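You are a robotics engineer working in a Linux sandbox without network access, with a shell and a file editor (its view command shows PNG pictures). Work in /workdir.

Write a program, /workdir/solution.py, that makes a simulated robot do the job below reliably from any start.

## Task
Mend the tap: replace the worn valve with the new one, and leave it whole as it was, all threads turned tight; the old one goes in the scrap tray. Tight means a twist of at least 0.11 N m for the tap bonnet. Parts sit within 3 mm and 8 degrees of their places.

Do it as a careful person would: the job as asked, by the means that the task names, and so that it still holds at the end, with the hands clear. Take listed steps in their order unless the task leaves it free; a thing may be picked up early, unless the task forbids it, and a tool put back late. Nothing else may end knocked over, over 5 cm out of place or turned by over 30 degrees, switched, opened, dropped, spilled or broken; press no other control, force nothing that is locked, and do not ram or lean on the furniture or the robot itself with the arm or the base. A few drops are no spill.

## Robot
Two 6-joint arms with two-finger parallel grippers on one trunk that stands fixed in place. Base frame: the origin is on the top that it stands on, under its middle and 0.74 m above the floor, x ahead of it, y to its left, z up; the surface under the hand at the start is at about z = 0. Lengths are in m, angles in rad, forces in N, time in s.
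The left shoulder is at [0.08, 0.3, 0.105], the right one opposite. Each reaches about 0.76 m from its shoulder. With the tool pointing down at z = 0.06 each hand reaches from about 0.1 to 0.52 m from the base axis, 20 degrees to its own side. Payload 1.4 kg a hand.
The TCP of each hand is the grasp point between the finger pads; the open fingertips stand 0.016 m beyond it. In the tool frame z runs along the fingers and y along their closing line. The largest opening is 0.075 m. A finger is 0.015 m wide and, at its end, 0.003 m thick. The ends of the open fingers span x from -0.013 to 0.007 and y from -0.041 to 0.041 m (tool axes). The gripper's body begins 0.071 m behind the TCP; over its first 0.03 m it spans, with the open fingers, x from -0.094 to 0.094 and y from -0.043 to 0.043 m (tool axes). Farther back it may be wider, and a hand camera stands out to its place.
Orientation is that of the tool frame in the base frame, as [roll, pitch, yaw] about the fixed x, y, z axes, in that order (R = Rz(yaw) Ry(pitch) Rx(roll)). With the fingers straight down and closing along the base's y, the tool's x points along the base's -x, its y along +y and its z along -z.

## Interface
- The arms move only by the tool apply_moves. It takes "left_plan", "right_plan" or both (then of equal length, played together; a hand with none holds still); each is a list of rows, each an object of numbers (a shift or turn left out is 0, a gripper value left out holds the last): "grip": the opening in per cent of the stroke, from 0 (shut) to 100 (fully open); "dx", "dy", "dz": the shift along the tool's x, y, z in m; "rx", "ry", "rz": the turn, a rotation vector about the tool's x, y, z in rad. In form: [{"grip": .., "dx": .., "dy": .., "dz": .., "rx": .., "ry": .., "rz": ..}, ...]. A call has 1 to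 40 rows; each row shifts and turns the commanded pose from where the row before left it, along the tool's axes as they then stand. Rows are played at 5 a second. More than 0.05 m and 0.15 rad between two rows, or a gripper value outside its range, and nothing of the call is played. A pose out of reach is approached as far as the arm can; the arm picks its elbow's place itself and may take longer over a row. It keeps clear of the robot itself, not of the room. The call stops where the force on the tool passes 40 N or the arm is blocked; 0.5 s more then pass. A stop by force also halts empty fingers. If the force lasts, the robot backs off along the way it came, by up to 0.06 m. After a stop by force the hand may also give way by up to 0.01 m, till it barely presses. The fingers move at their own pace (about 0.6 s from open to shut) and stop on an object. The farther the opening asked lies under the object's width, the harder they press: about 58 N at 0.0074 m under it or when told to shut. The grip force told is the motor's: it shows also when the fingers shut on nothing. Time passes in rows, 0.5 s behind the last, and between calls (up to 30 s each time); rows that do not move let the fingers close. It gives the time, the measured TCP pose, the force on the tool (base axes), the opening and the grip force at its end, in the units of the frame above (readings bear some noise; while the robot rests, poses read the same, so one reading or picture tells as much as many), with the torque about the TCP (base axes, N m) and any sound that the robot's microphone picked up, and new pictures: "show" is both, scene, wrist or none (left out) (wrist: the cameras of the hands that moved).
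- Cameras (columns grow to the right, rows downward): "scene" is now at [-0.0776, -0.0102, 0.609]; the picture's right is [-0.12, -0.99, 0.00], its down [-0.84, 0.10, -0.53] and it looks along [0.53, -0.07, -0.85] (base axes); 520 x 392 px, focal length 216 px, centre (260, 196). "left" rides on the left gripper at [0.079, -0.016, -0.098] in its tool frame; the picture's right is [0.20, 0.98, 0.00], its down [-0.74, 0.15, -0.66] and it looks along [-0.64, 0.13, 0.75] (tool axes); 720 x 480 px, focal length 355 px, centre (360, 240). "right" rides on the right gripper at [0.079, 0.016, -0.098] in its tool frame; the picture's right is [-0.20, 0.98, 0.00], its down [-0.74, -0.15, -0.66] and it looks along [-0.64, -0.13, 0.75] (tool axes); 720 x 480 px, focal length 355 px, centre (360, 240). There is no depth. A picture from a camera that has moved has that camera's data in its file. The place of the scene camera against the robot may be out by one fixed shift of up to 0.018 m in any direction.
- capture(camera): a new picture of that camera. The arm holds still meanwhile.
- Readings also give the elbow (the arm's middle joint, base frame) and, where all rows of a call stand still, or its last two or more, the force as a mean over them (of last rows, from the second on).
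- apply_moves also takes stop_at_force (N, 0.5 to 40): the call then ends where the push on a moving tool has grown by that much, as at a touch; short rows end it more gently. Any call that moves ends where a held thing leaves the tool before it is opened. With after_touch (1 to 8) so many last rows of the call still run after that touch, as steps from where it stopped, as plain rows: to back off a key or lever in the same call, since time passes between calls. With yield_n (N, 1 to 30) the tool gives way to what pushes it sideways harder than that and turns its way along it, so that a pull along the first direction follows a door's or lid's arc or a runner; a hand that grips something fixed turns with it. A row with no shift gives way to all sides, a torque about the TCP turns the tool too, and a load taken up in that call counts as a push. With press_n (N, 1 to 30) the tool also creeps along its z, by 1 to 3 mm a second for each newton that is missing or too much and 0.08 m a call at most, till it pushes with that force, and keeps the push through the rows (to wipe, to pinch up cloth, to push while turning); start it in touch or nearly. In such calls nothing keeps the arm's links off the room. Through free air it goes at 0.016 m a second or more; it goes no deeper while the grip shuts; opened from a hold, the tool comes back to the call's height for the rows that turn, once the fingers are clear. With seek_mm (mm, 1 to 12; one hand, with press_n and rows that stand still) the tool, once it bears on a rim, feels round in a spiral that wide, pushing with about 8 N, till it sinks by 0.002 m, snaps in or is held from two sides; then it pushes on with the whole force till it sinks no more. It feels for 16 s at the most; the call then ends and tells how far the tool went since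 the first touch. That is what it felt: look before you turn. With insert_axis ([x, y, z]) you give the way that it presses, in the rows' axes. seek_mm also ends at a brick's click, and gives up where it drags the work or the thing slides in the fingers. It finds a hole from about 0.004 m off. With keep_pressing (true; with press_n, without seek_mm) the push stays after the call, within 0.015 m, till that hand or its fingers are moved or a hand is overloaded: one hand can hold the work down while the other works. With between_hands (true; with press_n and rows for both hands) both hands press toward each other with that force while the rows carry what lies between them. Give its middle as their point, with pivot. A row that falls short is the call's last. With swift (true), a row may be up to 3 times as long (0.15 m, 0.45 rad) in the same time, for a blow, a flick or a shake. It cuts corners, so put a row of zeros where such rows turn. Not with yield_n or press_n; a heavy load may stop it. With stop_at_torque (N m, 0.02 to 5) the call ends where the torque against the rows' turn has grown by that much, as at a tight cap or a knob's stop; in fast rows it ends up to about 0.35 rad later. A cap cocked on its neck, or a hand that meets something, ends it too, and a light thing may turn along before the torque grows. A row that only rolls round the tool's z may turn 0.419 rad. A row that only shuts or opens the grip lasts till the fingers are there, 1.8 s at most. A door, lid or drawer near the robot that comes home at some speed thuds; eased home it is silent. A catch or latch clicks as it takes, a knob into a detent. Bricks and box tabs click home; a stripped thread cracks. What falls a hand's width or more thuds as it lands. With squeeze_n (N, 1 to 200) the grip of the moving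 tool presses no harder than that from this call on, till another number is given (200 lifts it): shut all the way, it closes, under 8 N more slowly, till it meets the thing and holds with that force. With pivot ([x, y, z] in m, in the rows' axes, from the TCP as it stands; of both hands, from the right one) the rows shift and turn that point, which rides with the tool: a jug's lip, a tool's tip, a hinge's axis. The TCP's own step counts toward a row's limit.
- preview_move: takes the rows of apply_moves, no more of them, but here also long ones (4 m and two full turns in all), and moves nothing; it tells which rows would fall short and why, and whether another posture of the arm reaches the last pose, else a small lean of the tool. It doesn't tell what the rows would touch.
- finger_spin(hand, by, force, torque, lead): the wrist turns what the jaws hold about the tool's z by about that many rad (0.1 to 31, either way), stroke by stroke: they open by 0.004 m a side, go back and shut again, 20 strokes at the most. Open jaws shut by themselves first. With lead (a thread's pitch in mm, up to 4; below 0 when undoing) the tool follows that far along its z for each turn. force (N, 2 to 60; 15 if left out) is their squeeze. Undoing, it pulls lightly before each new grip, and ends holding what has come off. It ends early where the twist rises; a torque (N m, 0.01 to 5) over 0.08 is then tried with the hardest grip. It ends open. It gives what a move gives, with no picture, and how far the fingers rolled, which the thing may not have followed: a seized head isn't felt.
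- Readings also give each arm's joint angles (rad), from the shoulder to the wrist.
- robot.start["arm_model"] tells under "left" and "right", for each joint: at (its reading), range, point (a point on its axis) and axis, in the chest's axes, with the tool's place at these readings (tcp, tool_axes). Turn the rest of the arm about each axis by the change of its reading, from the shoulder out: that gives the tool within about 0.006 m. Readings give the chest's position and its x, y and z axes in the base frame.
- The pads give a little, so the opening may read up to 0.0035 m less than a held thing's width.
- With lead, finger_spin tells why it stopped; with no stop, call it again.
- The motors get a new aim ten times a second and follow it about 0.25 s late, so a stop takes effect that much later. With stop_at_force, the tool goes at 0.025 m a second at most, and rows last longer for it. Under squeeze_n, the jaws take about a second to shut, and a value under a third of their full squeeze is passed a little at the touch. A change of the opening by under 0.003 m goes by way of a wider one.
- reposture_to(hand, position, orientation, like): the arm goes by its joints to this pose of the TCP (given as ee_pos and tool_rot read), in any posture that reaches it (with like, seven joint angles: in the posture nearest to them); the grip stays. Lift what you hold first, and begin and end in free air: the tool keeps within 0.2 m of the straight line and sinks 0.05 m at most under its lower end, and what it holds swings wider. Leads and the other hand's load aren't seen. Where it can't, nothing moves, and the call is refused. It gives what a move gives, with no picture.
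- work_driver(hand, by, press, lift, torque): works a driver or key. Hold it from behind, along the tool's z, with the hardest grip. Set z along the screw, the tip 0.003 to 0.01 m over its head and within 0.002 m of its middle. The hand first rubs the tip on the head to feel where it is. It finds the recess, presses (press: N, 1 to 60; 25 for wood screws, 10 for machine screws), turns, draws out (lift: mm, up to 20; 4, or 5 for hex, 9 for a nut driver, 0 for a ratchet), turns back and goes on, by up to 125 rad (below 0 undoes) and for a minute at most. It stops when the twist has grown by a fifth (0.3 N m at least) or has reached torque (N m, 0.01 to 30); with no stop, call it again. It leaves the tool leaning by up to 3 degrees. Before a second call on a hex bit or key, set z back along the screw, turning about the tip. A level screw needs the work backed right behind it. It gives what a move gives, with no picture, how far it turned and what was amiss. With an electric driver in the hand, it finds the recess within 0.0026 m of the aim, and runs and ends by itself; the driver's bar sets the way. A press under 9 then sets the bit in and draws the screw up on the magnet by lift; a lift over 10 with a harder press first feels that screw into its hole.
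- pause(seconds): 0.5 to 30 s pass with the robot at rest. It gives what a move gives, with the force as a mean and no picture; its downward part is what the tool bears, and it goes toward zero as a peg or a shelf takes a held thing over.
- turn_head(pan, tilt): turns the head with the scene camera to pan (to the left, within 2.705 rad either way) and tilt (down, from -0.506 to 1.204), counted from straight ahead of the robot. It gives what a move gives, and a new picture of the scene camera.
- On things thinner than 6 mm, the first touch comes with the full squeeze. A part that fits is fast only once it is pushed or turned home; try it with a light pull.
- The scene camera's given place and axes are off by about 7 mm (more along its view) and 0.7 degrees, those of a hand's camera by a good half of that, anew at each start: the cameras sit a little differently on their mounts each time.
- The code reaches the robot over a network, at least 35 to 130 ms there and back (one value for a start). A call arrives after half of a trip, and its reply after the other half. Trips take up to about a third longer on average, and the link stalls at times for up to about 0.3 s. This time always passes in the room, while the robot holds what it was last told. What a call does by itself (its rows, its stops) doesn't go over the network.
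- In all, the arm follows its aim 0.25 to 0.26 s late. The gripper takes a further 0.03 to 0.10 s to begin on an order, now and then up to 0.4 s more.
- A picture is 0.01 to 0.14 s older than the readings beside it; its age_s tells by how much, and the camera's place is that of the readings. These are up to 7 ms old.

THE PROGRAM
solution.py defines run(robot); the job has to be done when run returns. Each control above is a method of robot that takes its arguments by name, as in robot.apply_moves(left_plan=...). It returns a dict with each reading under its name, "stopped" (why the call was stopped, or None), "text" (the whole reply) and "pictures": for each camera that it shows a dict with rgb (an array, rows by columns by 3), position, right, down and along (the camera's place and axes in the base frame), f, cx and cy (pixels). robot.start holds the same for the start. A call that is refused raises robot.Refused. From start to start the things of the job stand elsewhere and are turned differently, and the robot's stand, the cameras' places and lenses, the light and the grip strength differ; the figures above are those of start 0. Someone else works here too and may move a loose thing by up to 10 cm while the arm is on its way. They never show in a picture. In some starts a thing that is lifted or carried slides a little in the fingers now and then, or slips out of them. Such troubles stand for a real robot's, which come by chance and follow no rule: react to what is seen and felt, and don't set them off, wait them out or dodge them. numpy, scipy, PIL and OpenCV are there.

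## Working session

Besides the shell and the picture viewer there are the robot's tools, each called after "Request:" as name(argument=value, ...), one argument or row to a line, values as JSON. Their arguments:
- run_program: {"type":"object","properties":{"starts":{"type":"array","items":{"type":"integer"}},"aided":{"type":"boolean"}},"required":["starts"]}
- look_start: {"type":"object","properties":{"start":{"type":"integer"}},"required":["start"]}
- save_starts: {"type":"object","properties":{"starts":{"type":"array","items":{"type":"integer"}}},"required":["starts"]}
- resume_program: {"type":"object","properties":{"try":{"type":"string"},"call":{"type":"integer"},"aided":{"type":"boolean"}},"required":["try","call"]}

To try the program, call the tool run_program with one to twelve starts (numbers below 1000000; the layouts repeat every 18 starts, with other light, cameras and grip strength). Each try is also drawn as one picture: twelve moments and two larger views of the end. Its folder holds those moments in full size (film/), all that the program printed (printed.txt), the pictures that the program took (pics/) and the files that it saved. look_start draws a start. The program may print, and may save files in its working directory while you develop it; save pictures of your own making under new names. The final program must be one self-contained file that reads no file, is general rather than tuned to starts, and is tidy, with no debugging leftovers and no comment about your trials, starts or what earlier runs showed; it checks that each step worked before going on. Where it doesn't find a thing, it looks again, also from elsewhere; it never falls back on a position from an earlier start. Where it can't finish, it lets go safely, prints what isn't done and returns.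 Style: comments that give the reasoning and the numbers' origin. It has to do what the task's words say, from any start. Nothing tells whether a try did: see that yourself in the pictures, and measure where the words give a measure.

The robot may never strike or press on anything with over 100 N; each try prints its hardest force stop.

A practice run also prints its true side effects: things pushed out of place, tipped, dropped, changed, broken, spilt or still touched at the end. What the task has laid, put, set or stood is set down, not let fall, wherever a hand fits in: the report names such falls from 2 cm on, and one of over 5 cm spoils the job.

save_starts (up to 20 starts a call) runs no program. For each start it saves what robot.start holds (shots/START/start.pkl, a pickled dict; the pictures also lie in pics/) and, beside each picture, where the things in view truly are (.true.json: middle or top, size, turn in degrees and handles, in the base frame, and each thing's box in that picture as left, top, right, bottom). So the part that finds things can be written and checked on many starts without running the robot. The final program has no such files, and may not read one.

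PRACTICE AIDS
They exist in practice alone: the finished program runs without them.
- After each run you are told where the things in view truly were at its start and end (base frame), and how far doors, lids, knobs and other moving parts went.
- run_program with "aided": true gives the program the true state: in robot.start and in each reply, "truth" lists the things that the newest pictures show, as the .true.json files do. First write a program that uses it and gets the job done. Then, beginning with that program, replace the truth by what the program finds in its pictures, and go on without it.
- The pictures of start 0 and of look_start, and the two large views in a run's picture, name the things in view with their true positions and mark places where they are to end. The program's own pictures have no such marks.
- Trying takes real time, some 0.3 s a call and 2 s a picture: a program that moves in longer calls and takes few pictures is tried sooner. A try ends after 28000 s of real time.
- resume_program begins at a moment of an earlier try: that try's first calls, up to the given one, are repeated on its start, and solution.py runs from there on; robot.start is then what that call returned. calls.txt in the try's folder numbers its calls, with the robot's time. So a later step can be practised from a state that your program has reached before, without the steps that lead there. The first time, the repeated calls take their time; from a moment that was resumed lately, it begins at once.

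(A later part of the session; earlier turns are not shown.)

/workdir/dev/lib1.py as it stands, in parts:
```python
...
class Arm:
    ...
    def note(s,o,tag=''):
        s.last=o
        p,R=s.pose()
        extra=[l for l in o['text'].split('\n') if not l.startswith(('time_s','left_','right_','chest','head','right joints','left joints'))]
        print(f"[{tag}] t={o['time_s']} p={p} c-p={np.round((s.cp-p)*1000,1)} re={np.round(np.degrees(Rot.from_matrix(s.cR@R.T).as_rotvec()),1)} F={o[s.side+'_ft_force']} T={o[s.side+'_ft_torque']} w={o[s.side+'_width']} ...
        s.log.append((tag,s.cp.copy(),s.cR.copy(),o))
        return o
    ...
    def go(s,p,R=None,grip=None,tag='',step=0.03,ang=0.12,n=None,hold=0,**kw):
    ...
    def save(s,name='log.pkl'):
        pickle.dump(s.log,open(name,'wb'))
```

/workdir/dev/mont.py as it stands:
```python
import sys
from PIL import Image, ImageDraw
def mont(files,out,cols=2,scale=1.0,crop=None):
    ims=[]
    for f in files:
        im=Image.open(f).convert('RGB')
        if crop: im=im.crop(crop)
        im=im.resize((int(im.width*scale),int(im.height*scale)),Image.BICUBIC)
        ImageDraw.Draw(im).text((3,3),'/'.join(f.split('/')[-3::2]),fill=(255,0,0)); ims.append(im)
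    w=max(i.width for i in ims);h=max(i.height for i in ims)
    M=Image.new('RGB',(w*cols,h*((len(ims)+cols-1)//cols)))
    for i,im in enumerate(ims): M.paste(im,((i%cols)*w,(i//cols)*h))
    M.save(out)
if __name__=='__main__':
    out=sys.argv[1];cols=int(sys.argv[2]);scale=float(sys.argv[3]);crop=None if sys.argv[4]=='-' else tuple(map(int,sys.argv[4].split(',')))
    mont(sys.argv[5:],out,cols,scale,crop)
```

View /tmp/a.png

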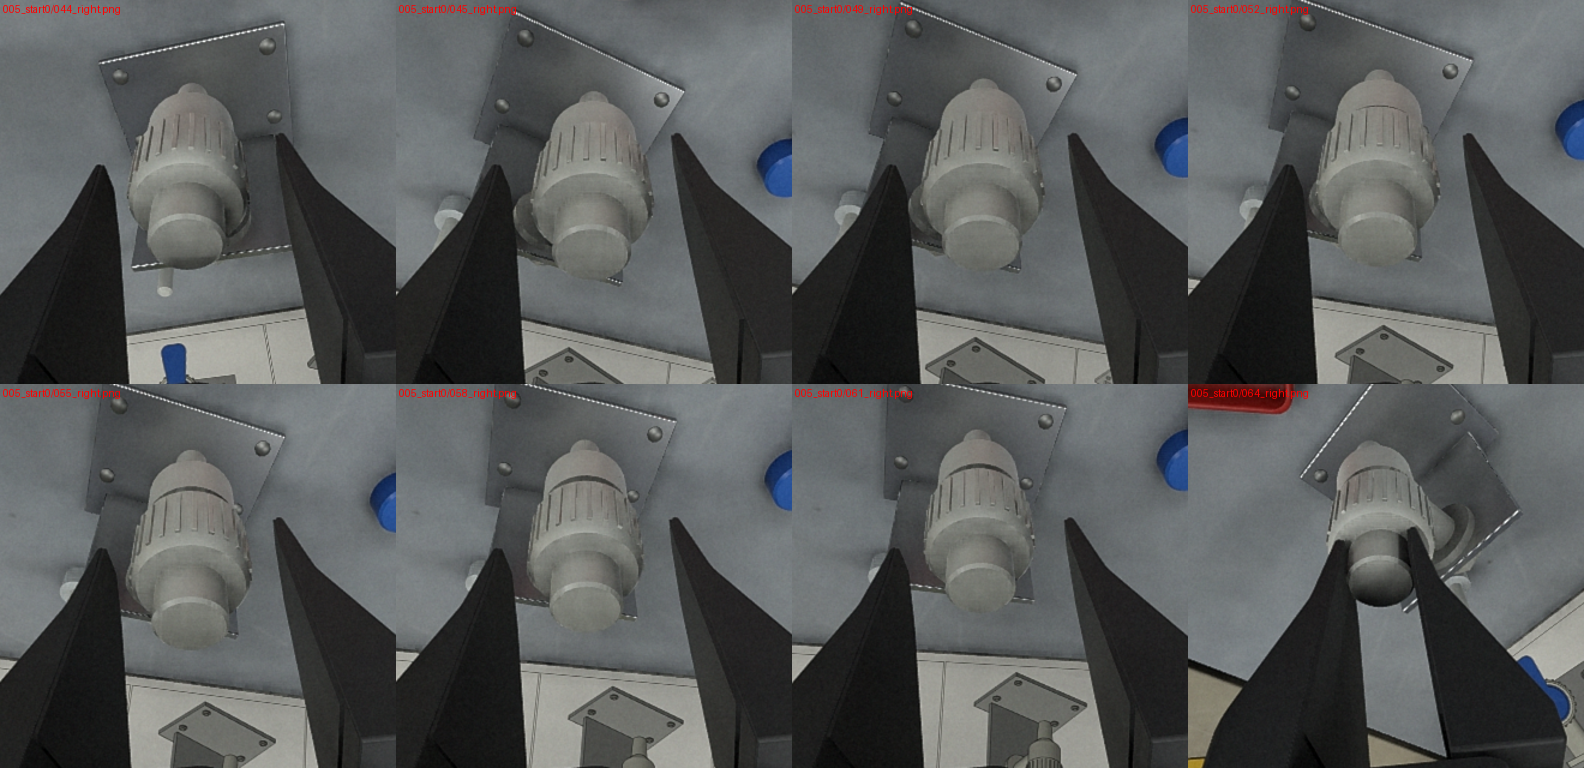

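```bash
cd /workdir; cat > dev/e4.py <<'EOF'
def run(robot):
    a=Arm(robot)
    P=pose_at
    def tr(k=('bonnet',)):
        for t in a.last.get('truth',[]):
            if any(x in t['name'] for x in k): print('   ',t['name'],t['centre'],t['yaw'],t['tilt'],t['foot_top_z'])
    az=0.645
    a.cp,a.cR=P([0.246,-0.16,0.14588],az+1.8,0.0)
    def grip(g,**kw): a.note(robot.apply_moves(right_plan=[dict(grip=g)],**kw),'grip')
    a.go(*P([0.246,-0.16,0.165],az),tag='over',show='wrist');tr()
    a.go(*P([0.30,-0.08,0.155],az),tag='over');tr()
    a.go(*P([0.30,-0.08,0.035],az),tag='down',show='wrist');tr()
    a.go(*P([0.30,-0.08,0.015],az),tag='down',step=0.005,hold=2);tr()
    grip(70,show='wrist'); tr()
    a.go(*P([0.30,-0.08,0.06],az),tag='up',show='wrist');tr()
    a.go(*P([0.30,-0.08,0.15],az),tag='up');tr()
    a.go(*P([0.246,-0.16,0.15],az),tag='tap',show='wrist')
    a.go(*P([0.246,-0.16,0.10],az),tag='tap',show='wrist')
    a.go(*P([0.246,-0.16,0.118],az),grip=40,tag='tap',show='wrist',hold=4)
    grip(0,squeeze_n=10,show='wrist'); S=('spring',);tr(S)
    a.go(*P([0.246,-0.16,0.135],az),tag='lift',step=0.005,show='wrist');tr(S)
    a.go(*P([0.246,-0.16,0.165],az),tag='lift',step=0.01,show='wrist');tr(S)
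    a.go(*P([0.34,-0.13,0.15],az),tag='over');tr(S)
    a.go(*P([0.34,-0.13,0.045],az),tag='down',show='wrist');tr(S)
    a.go(*P([0.34,-0.13,0.026],az),tag='down',step=0.004,hold=2,show='wrist');tr(S)
    grip(40,show='wrist'); tr(S)
    a.go(*P([0.34,-0.13,0.05],az),tag='up',show='wrist');tr(S)
    a.go(*P([0.34,-0.13,0.15],az),tag='up');tr(S)
    W=('worn',)
    a.go(*P([0.246,-0.16,0.15],az),tag='tap',show='wrist')
    a.go(*P([0.246,-0.16,0.118],az),tag='tap',show='wrist',hold=2)
    grip(0,squeeze_n=20,show='wrist'); tr(W)
    a.go(*P([0.246,-0.16,0.135],az),tag='lift',step=0.005,show='wrist');tr(W)
    a.go(*P([0.246,-0.16,0.17],az),tag='lift',step=0.01,show='wrist');tr(W)
    a.go(*P([0.143,-0.151,0.165],az),tag='over',show='wrist');tr(W)
    a.go(*P([0.143,-0.151,0.046],az),tag='down',hold=2,show='wrist');tr(W)
    grip(40,show='wrist'); tr(W)
    a.go(*P([0.143,-0.151,0.15],az),tag='up',show='wrist');tr(W)
    a.go(*P([0.246,-0.16,0.15],az),tag='tap',show='wrist',grip=100)
    a.go(*P([0.246,-0.16,0.11],az),tag='tap',show='both')
    a.save()
EOF
cat dev/kin.py dev/am0.py dev/lib1.py dev/e4.py > solution.py
```

```text
(no output)
```

Request:
resume_program(
  try="006_start0",
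  call=61,
  aided=true,
)

```text
start 0: the program ran to its end; ended at 135 s after 30 calls; force stops 0; side effects: none; picture: runs/007_start0/film.png
truly, at the start (base frame, m): new valve middle [0.359, -0.201, 0.024], turned 90.0 degrees; tap bonnet middle [0.246, -0.16, 0.104], turned -90.0 degrees; tap lever middle [0.233, -0.16, 0.12], turned -90.0 degrees; tap scrap top [0.143, -0.151, 0.004], turned -145.0 degrees; pulley frame middle [0.376, 0.36, 0.038], turned -90.0 degrees; cover plate middle [0.486, 0.36, 0.015], turned -90.0 degrees; cable guard middle [0.436, 0.16, 0.02], turned -90.0 degrees; rubber bumper middle [0.261, 0.325, 0.009], turned -90.0 degrees; star knob middle [0.261, 0.255, 0.009], turned -90.0 degrees; pulley wheel middle [0.346, 0.16, 0.01], turned -90.0 degrees; long spacer middle [0.261, 0.395, 0.02], turned -90.0 degrees; short spacer middle [0.256, 0.185, 0.005], turned -90.0 degrees; brass bush middle [0.256, 0.12, 0.014], turned -90.0 degrees; tap leaflet middle [0.543, -0.091, 0.133], turned -86.0 degrees; pulley leaflet middle [0.665, 0.36, 0.133], turned -90.0 degrees; yellow mailer left lid wing middle [0.364, -0.533, 0.002], turned to 0.0 degrees (shut 90.0, open 0.0)
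truly, at the end (base frame, m): new valve middle [0.359, -0.201, 0.024], turned 90.0 degrees; tap bonnet middle [0.301, -0.08, 0.021], turned -82.0 degrees; tap lever middle [0.235, -0.041, 0.009], turned -90.0 degrees; worn valve middle [0.144, -0.149, 0.028], turned -90.0 degrees; tap scrap top [0.143, -0.151, 0.004], turned -145.0 degrees; pulley frame middle [0.376, 0.36, 0.038], turned -90.0 degrees; scrap tray middle [0.143, -0.151, 0.013], turned -145.0 degrees; cover plate middle [0.486, 0.36, 0.015], turned -90.0 degrees; cable guard middle [0.436, 0.16, 0.02], turned -90.0 degrees; rubber bumper middle [0.261, 0.325, 0.009], turned -90.0 degrees; star knob middle [0.261, 0.255, 0.009], turned -90.0 degrees; pulley wheel middle [0.346, 0.16, 0.01], turned -90.0 degrees; long spacer middle [0.261, 0.395, 0.02], turned -90.0 degrees; short spacer middle [0.256, 0.185, 0.005], turned -90.0 degrees; brass bush middle [0.256, 0.12, 0.014], turned -90.0 degrees; pulley leaflet middle [0.665, 0.36, 0.133], turned -90.0 degrees
truly, parts that move: yellow mailer left lid wing turns from 90 (shut) to 0 (open) degrees: 0 at the start, 0 to 0 on the way, 0 at the end
415] c-p=[4.2 1.2 8.5] re=[ 0.8 -1.  -0. ] F=[-1.5, 0.1, -1.0] T=[0.01, -0.03, 0.01] w=0.0302 gf=0.1 stop=None []
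    valve spring [0.357, -0.119, 0.007] -69.0 90 [-0.003, 0.016]
[up] t=118.6 p=[ 0.3386 -0.1298  0.1449] c-p=[ 1.4 -0.2  5.1] re=[ 0.4 -0.4 -0.1] F=[-1.8, -0.8, -1.8] T=[0.03, -0.05, -0.05] w=0.0302 gf=0.1 stop=None []
    valve spring [0.357, -0.119, 0.007] -69.0 90 [-0.003, 0.016]
[tap] t=120.1 p=[ 0.248  -0.1609  0.1494] c-p=[-2.   0.9  0.6] re=[ 0.3 -0.3 -0. ] F=[2.2, 0.8, 1.4] T=[0.04, -0.01, 0.03] w=0.0302 gf=0.1 stop=None []
[tap] t=121.5 p=[ 0.2464 -0.1604  0.1181] c-p=[-0.4  0.4 -0.1] re=[ 0.3 -0.3 -0. ] F=[1.7, 0.2, 0.4] T=[0.02, 0.02, 0.01] w=0.0302 gf=0.0 stop=None []
[grip] t=123.7 p=[ 0.2461 -0.1602  0.1172] c-p=[-0.1  0.2  0.8] re=[ 0.1 -0.3  0.1] F=[0.0, -0.8, 0.4] T=[0.01, -0.02, -0.07] w=0.0077 gf=37.2 stop=None []
    worn valve [0.247, -0.16, 0.097] -90.0 0 [0.073, 0.12]
[lift] t=125.2 p=[ 0.2458 -0.1609  0.1302] c-p=[0.2 0.9 4.8] re=[ 0.2 -0.5  0.1] F=[-0.6, 0.6, -1.3] T=[0.04, -0.01, 0.0] w=0.0077 gf=37.1 stop=None []
    worn valve [0.246, -0.16, 0.11] -90.0 0 [0.086, 0.133]
[lift] t=126.7 p=[ 0.2457 -0.1612  0.1677] c-p=[0.3 1.2 2.3] re=[-0.1  0.   0.1] F=[-2.7, -1.6, -2.4] T=[0.04, -0.01, 0.0] w=0.0077 gf=37.3 stop=None []
    worn valve [0.246, -0.16, 0.147] -90.0 0 [0.124, 0.171]
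[over] t=128.1 p=[ 0.1467 -0.1479  0.1653] c-p=[-3.7 -3.1 -0.3] re=[-0.7  0.1 -0. ] F=[1.2, 0.8, 0.8] T=[0.04, -0.01, 0.02] w=0.0077 gf=37.3 stop=None []
    worn valve [0.147, -0.147, 0.144] -90.0 1 [0.12, 0.167]
[down] t=129.9 p=[ 0.1428 -0.1487  0.0487] c-p=[ 0.2 -2.3 -2.7] re=[-0.7  0.1  0.1] F=[0.0, 0.3, 3.3] T=[0.01, 0.01, -0.01] w=0.0077 gf=36.8 stop=None []
    worn valve [0.144, -0.149, 0.028] -90.0 1 [0.004, 0.051]
[grip] t=131.0 p=[ 0.1427 -0.1492  0.0479] c-p=[ 0.3 -1.8 -1.9] re=[-0.6  0.   0.1] F=[1.0, -0.1, 0.9] T=[0.01, 0.02, 0.02] w=0.0297 gf=0.0 stop=None []
    worn valve [0.144, -0.149, 0.028] -90.0 0 [0.004, 0.051]
[up] t=132.4 p=[ 0.1424 -0.1511  0.1453] c-p=[0.6 0.1 4.7] re=[ 0.1 -0.5  0.1] F=[-1.7, -1.2, -2.0] T=[0.02, -0.03, -0.03] w=0.0297 gf=0.0 stop=None []
    worn valve [0.144, -0.149, 0.028] -90.0 0 [0.004, 0.051]
[tap] t=133.9 p=[ 0.2408 -0.1612  0.1483] c-p=[5.2 1.2 1.7] re=[ 0.5 -0.4 -0. ] F=[-1.9, -1.5, -2.0] T=[0.02, 0.02, -0.05] w=0.075 gf=0.1 stop=None []
[tap] t=135.0 p=[ 0.2468 -0.1584  0.113 ] c-p=[-0.8 -1.6 -3. ] re=[-0.2  0.4 -0. ] F=[0.0, 0.6, 0.7] T=[-0.04, 0.01, -0.07] w=0.075 gf=0.1 stop=None []
```

```bash
cd /workdir; cat runs/007_start0/printed.txt | sed "s/ stop=None \[\]//; s/ re=.*F=/ F=/; s/T=[^]]*\] //" | head -30; F=($(ls runs/007_start0/pics/*right.png)); echo ${#F[@]}; python3 dev/mont.py /tmp/a.png 6 1.3 250,50,480,290 ${F[@]:1}; tail -1 runs/007_start0/calls.txt
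```

```text
[over] t=92.2 p=[ 0.2447 -0.1594  0.1621] c-p=[ 1.3 -0.6  2.9] F=[-1.3, 0.4, -0.2] w=0.0365 gf=38.0
    tap bonnet [0.243, -0.158, 0.163] -82.0 0 [0.142, 0.184]
[over] t=93.7 p=[ 0.2988 -0.0819  0.1549] c-p=[1.2 1.9 0.1] F=[-2.9, -2.6, -2.9] w=0.0365 gf=38.1
    tap bonnet [0.299, -0.082, 0.155] -82.0 0 [0.134, 0.176]
[down] t=95.1 p=[ 0.301  -0.0791  0.0398] c-p=[-1.  -0.9 -4.8] F=[0.8, 0.1, 0.6] w=0.0365 gf=37.0
    tap bonnet [0.301, -0.08, 0.04] -82.0 0 [0.019, 0.061]
[down] t=97.2 p=[ 0.3007 -0.0791  0.0204] c-p=[-0.7 -0.9 -5.4] F=[0.5, 0.5, 4.5] w=0.0365 gf=38.0
    tap bonnet [0.301, -0.08, 0.021] -82.0 0 [0.0, 0.042]
[grip] t=98.7 p=[ 0.3005 -0.079   0.0208] c-p=[-0.5 -1.  -5.8] F=[0.5, 0.8, -0.3] w=0.0526 gf=0.0
    tap bonnet [0.301, -0.08, 0.021] -82.0 0 [0.0, 0.042]
[up] t=99.7 p=[ 0.2974 -0.0816  0.0524] c-p=[2.6 1.6 7.6] F=[-0.3, -0.8, -0.9] w=0.0526 gf=0.1
    tap bonnet [0.301, -0.08, 0.021] -82.0 0 [0.0, 0.042]
[up] t=100.9 p=[ 0.2997 -0.081   0.1455] c-p=[0.3 1.  4.5] F=[-1.4, -1.8, -1.9] w=0.0526 gf=0.0
    tap bonnet [0.301, -0.08, 0.021] -82.0 0 [0.0, 0.042]
[tap] t=102.3 p=[ 0.2462 -0.1578  0.1488] c-p=[-0.2 -2.2  1.2] F=[1.4, 1.5, 1.9] w=0.0526 gf=0.0
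[tap] t=103.4 p=[ 0.2455 -0.1582  0.1013] c-p=[ 0.5 -1.8 -1.3] F=[0.2, 0.0, 0.5] w=0.0526 gf=0.0
[tap] t=105.6 p=[ 0.2442 -0.1606  0.1134] c-p=[1.8 0.6 4.6] F=[-0.6, 0.6, -1.6] w=0.0295 gf=0.1
[grip] t=107.6 p=[ 0.2444 -0.1606  0.1138] c-p=[1.6 0.6 4.2] F=[-0.5, 0.0, -0.3] w=0.0132 gf=9.9
    valve spring [0.245, -0.159, 0.1] -91.0 1 [0.089, 0.111]
[lift] t=109.1 p=[ 0.2447 -0.1603  0.1298] c-p=[1.3 0.3 5.2] F=[-0.3, -0.2, -1.9] w=0.0132 gf=10.1
    valve spring [0.246, -0.159, 0.116] -91.0 1 [0.105, 0.128]
[lift] t=110.3 p=[ 0.2447 -0.1609  0.1606] c-p=[1.3 0.9 4.4] F=[-0.6, 0.0, -1.0] w=0.0132 gf=9.9
    valve spring [0.246, -0.159, 0.147] -91.0 1 [0.136, 0.158]
[over] t=111.8 p=[ 0.3377 -0.1297  0.149 ] c-p=[ 2.3 -0.3  1. ] F=[-2.4, -1.3, -1.9] w=0.0132 gf=10.0
    valve spring [0.339, -0.127, 0.136] -91.0 1 [0.125, 0.147]
[down] t=113.2 p=[ 0.3397 -0.1275  0.0497] c-p=[ 0.3 -2.5 -4.7] F=[-0.1, 0.4, 2.0] w=0.0132 gf=9.8
    valve spring [0.341, -0.126, 0.037] -91.0 1 [0.026, 0.048]
[down] t=115.3 p=[ 0.3405 -0.1279  0.0302] c-p=[-0.5 -2.1 -4.2] F=[0.4, 0.5, 1.3] w=0.0132 gf=9.9
    valve spring [0.342, -0.127, 0.017] -91.0 1 [0.006, 0.028]
[grip] t=116.3 p=[ 0.3403 -0.1279  0.0301] c-p=[-0.3 -2.1 -4.1] F=[-0.6, 0.9, 1.0] w=0.0302 gf=0.1
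26
91 135.0 s apply_moves
```

View /tmp/a.png

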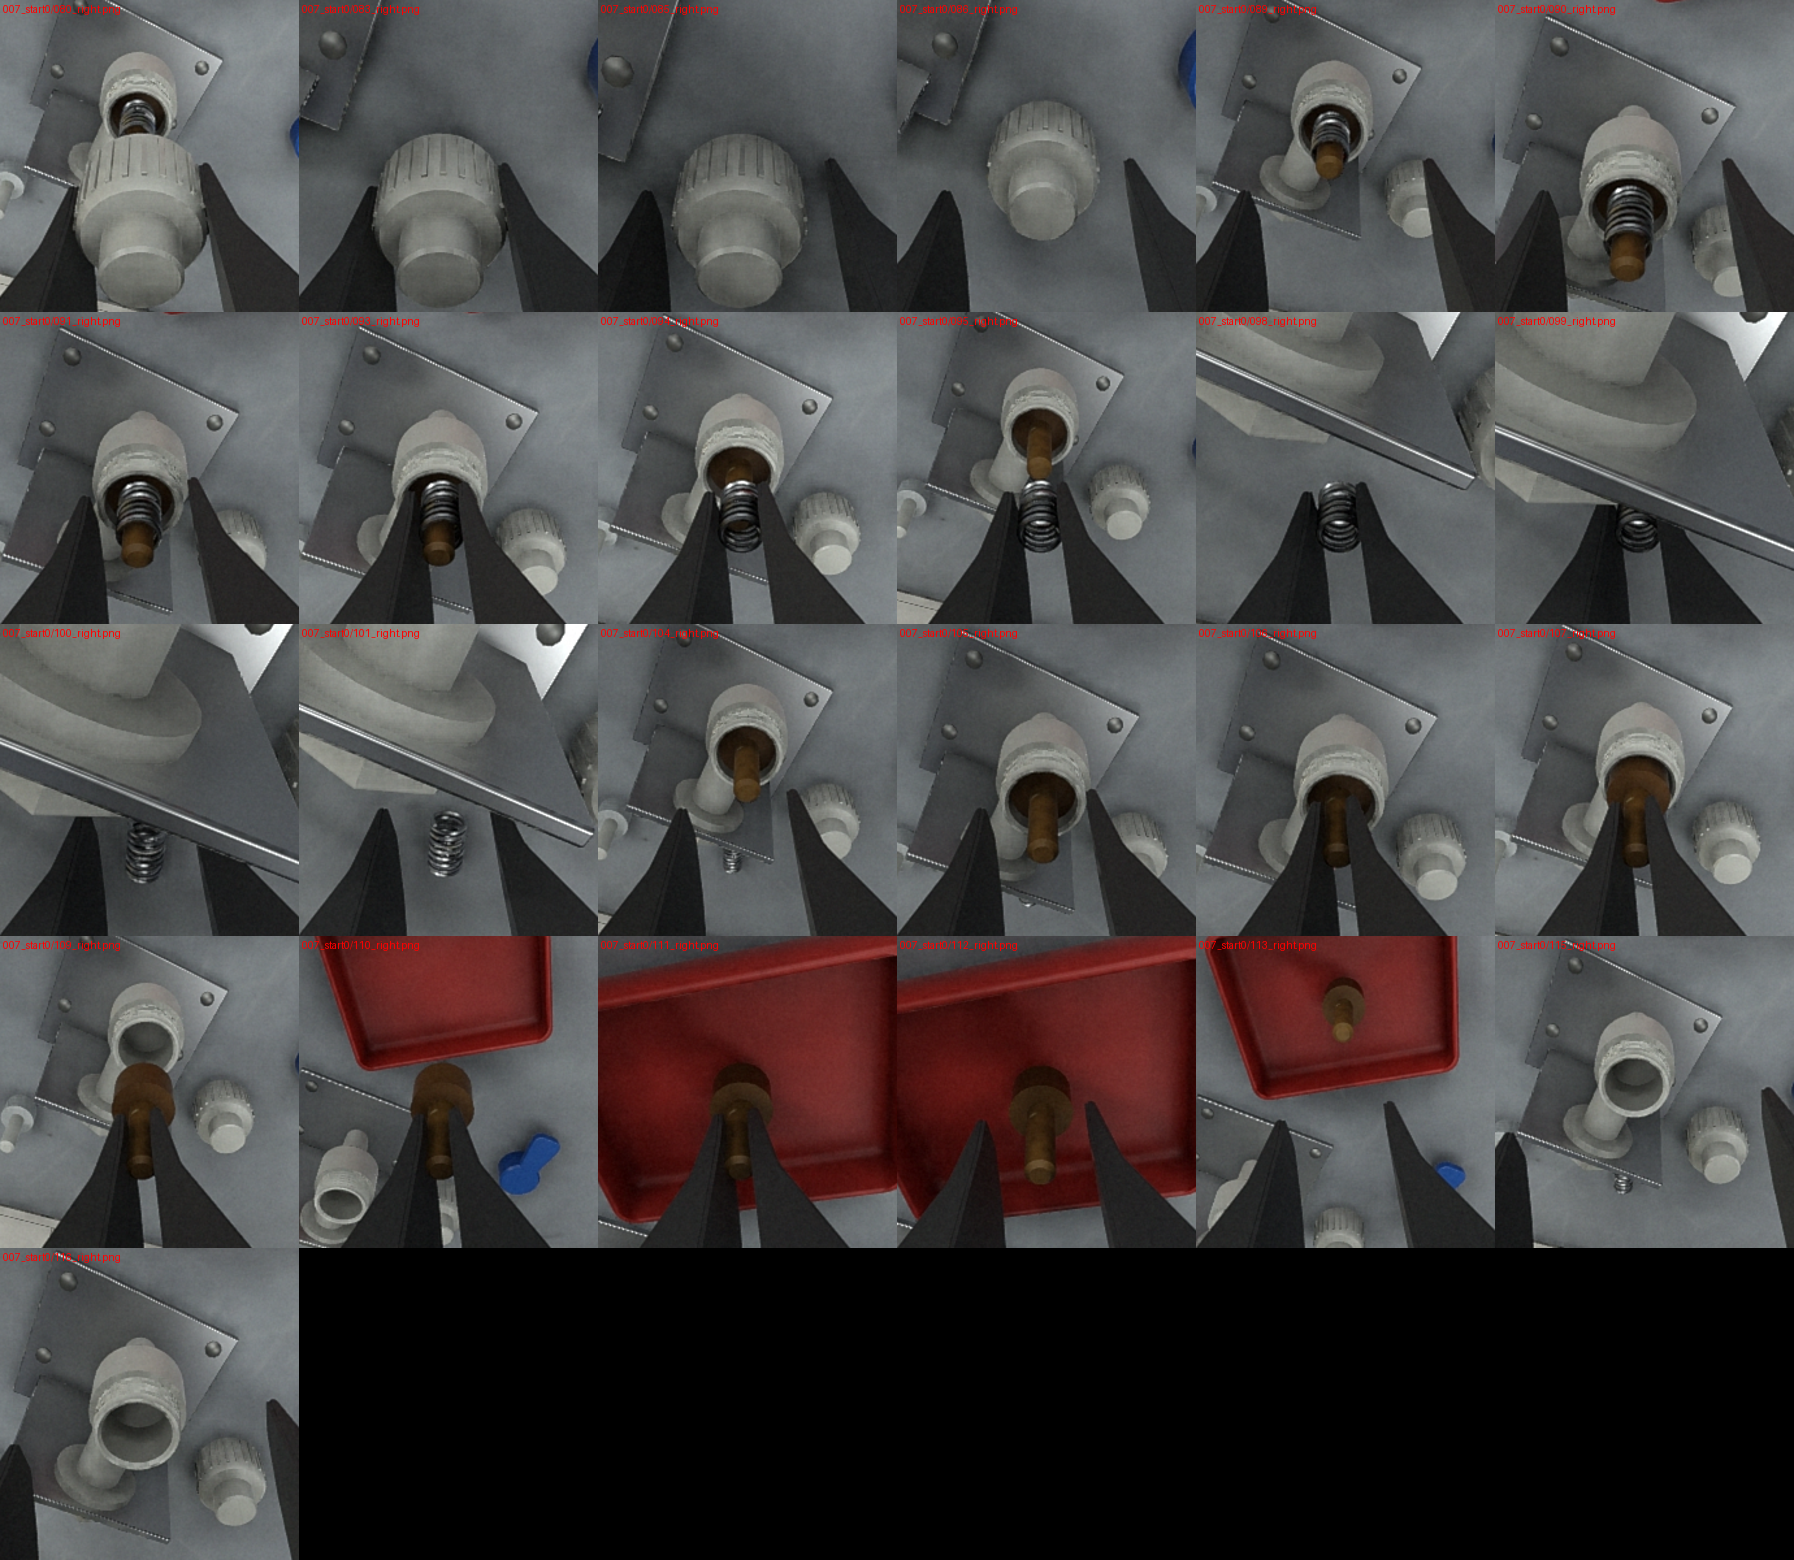

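```bash
cd /workdir; cat > dev/e5.py <<'EOF'
def run(robot):
    a=Arm(robot)
    P=pose_at
    T={t['name']:t for t in robot.start['truth']}
    x,y=T['tap bonnet']['centre'][:2]
    az=np.arctan2(y+0.3,x-0.06)
    p0=a.cp.copy()
    a.go(*P([p0[0]-0.03,p0[1],0.175],0,0.2),tag='up')
    a.go(*P([x+0.02,y-0.02,0.22],az,0.35),tag='high',show='both',hold=1)
    a.go(*P([x,y,0.165],az,0.0),tag='tap',show='wrist',hold=1)
    for d,g in [(0.8,80),(1.6,60),(0.8,40),(0,20),(-0.8,0),(-1.6,30),(-0.8,50),(0,100)]:
        a.go(*P([x,y,0.165],az+d,0.0),tag='roll',show='wrist',hold=2,grip=g)
    u=np.array([np.cos(az),np.sin(az),0]);v=np.array([-u[1],u[0],0]);c=np.array([x,y,0.165])
    for d in [0.03*u,-0.02*u,0*u,0.04*v,0*u,-0.04*v,0*u]:
        a.go(*P(c+d,az,0.0),tag='shift',show='wrist',hold=1)
    a.go(*P(c+[0,0,0.03],az,0.3),tag='tilt',show='wrist',hold=1)
    a.go(*P(c+[0,0,0.08]+0.05*u,az,0.5),tag='tilt',show='wrist',hold=1)
    a.go(*P([0.24,-0.02,0.2],-0.5,0.25),tag='far',show='wrist',hold=1)
    a.go(*P([0.24,-0.02,0.12],-0.9,0.0),tag='far',show='wrist',hold=1)
    a.log.append(('start',None,None,robot.start))
    a.save()
EOF
cat dev/kin.py dev/am0.py dev/lib1.py dev/e5.py > solution.py
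```

```text
(no output)
```

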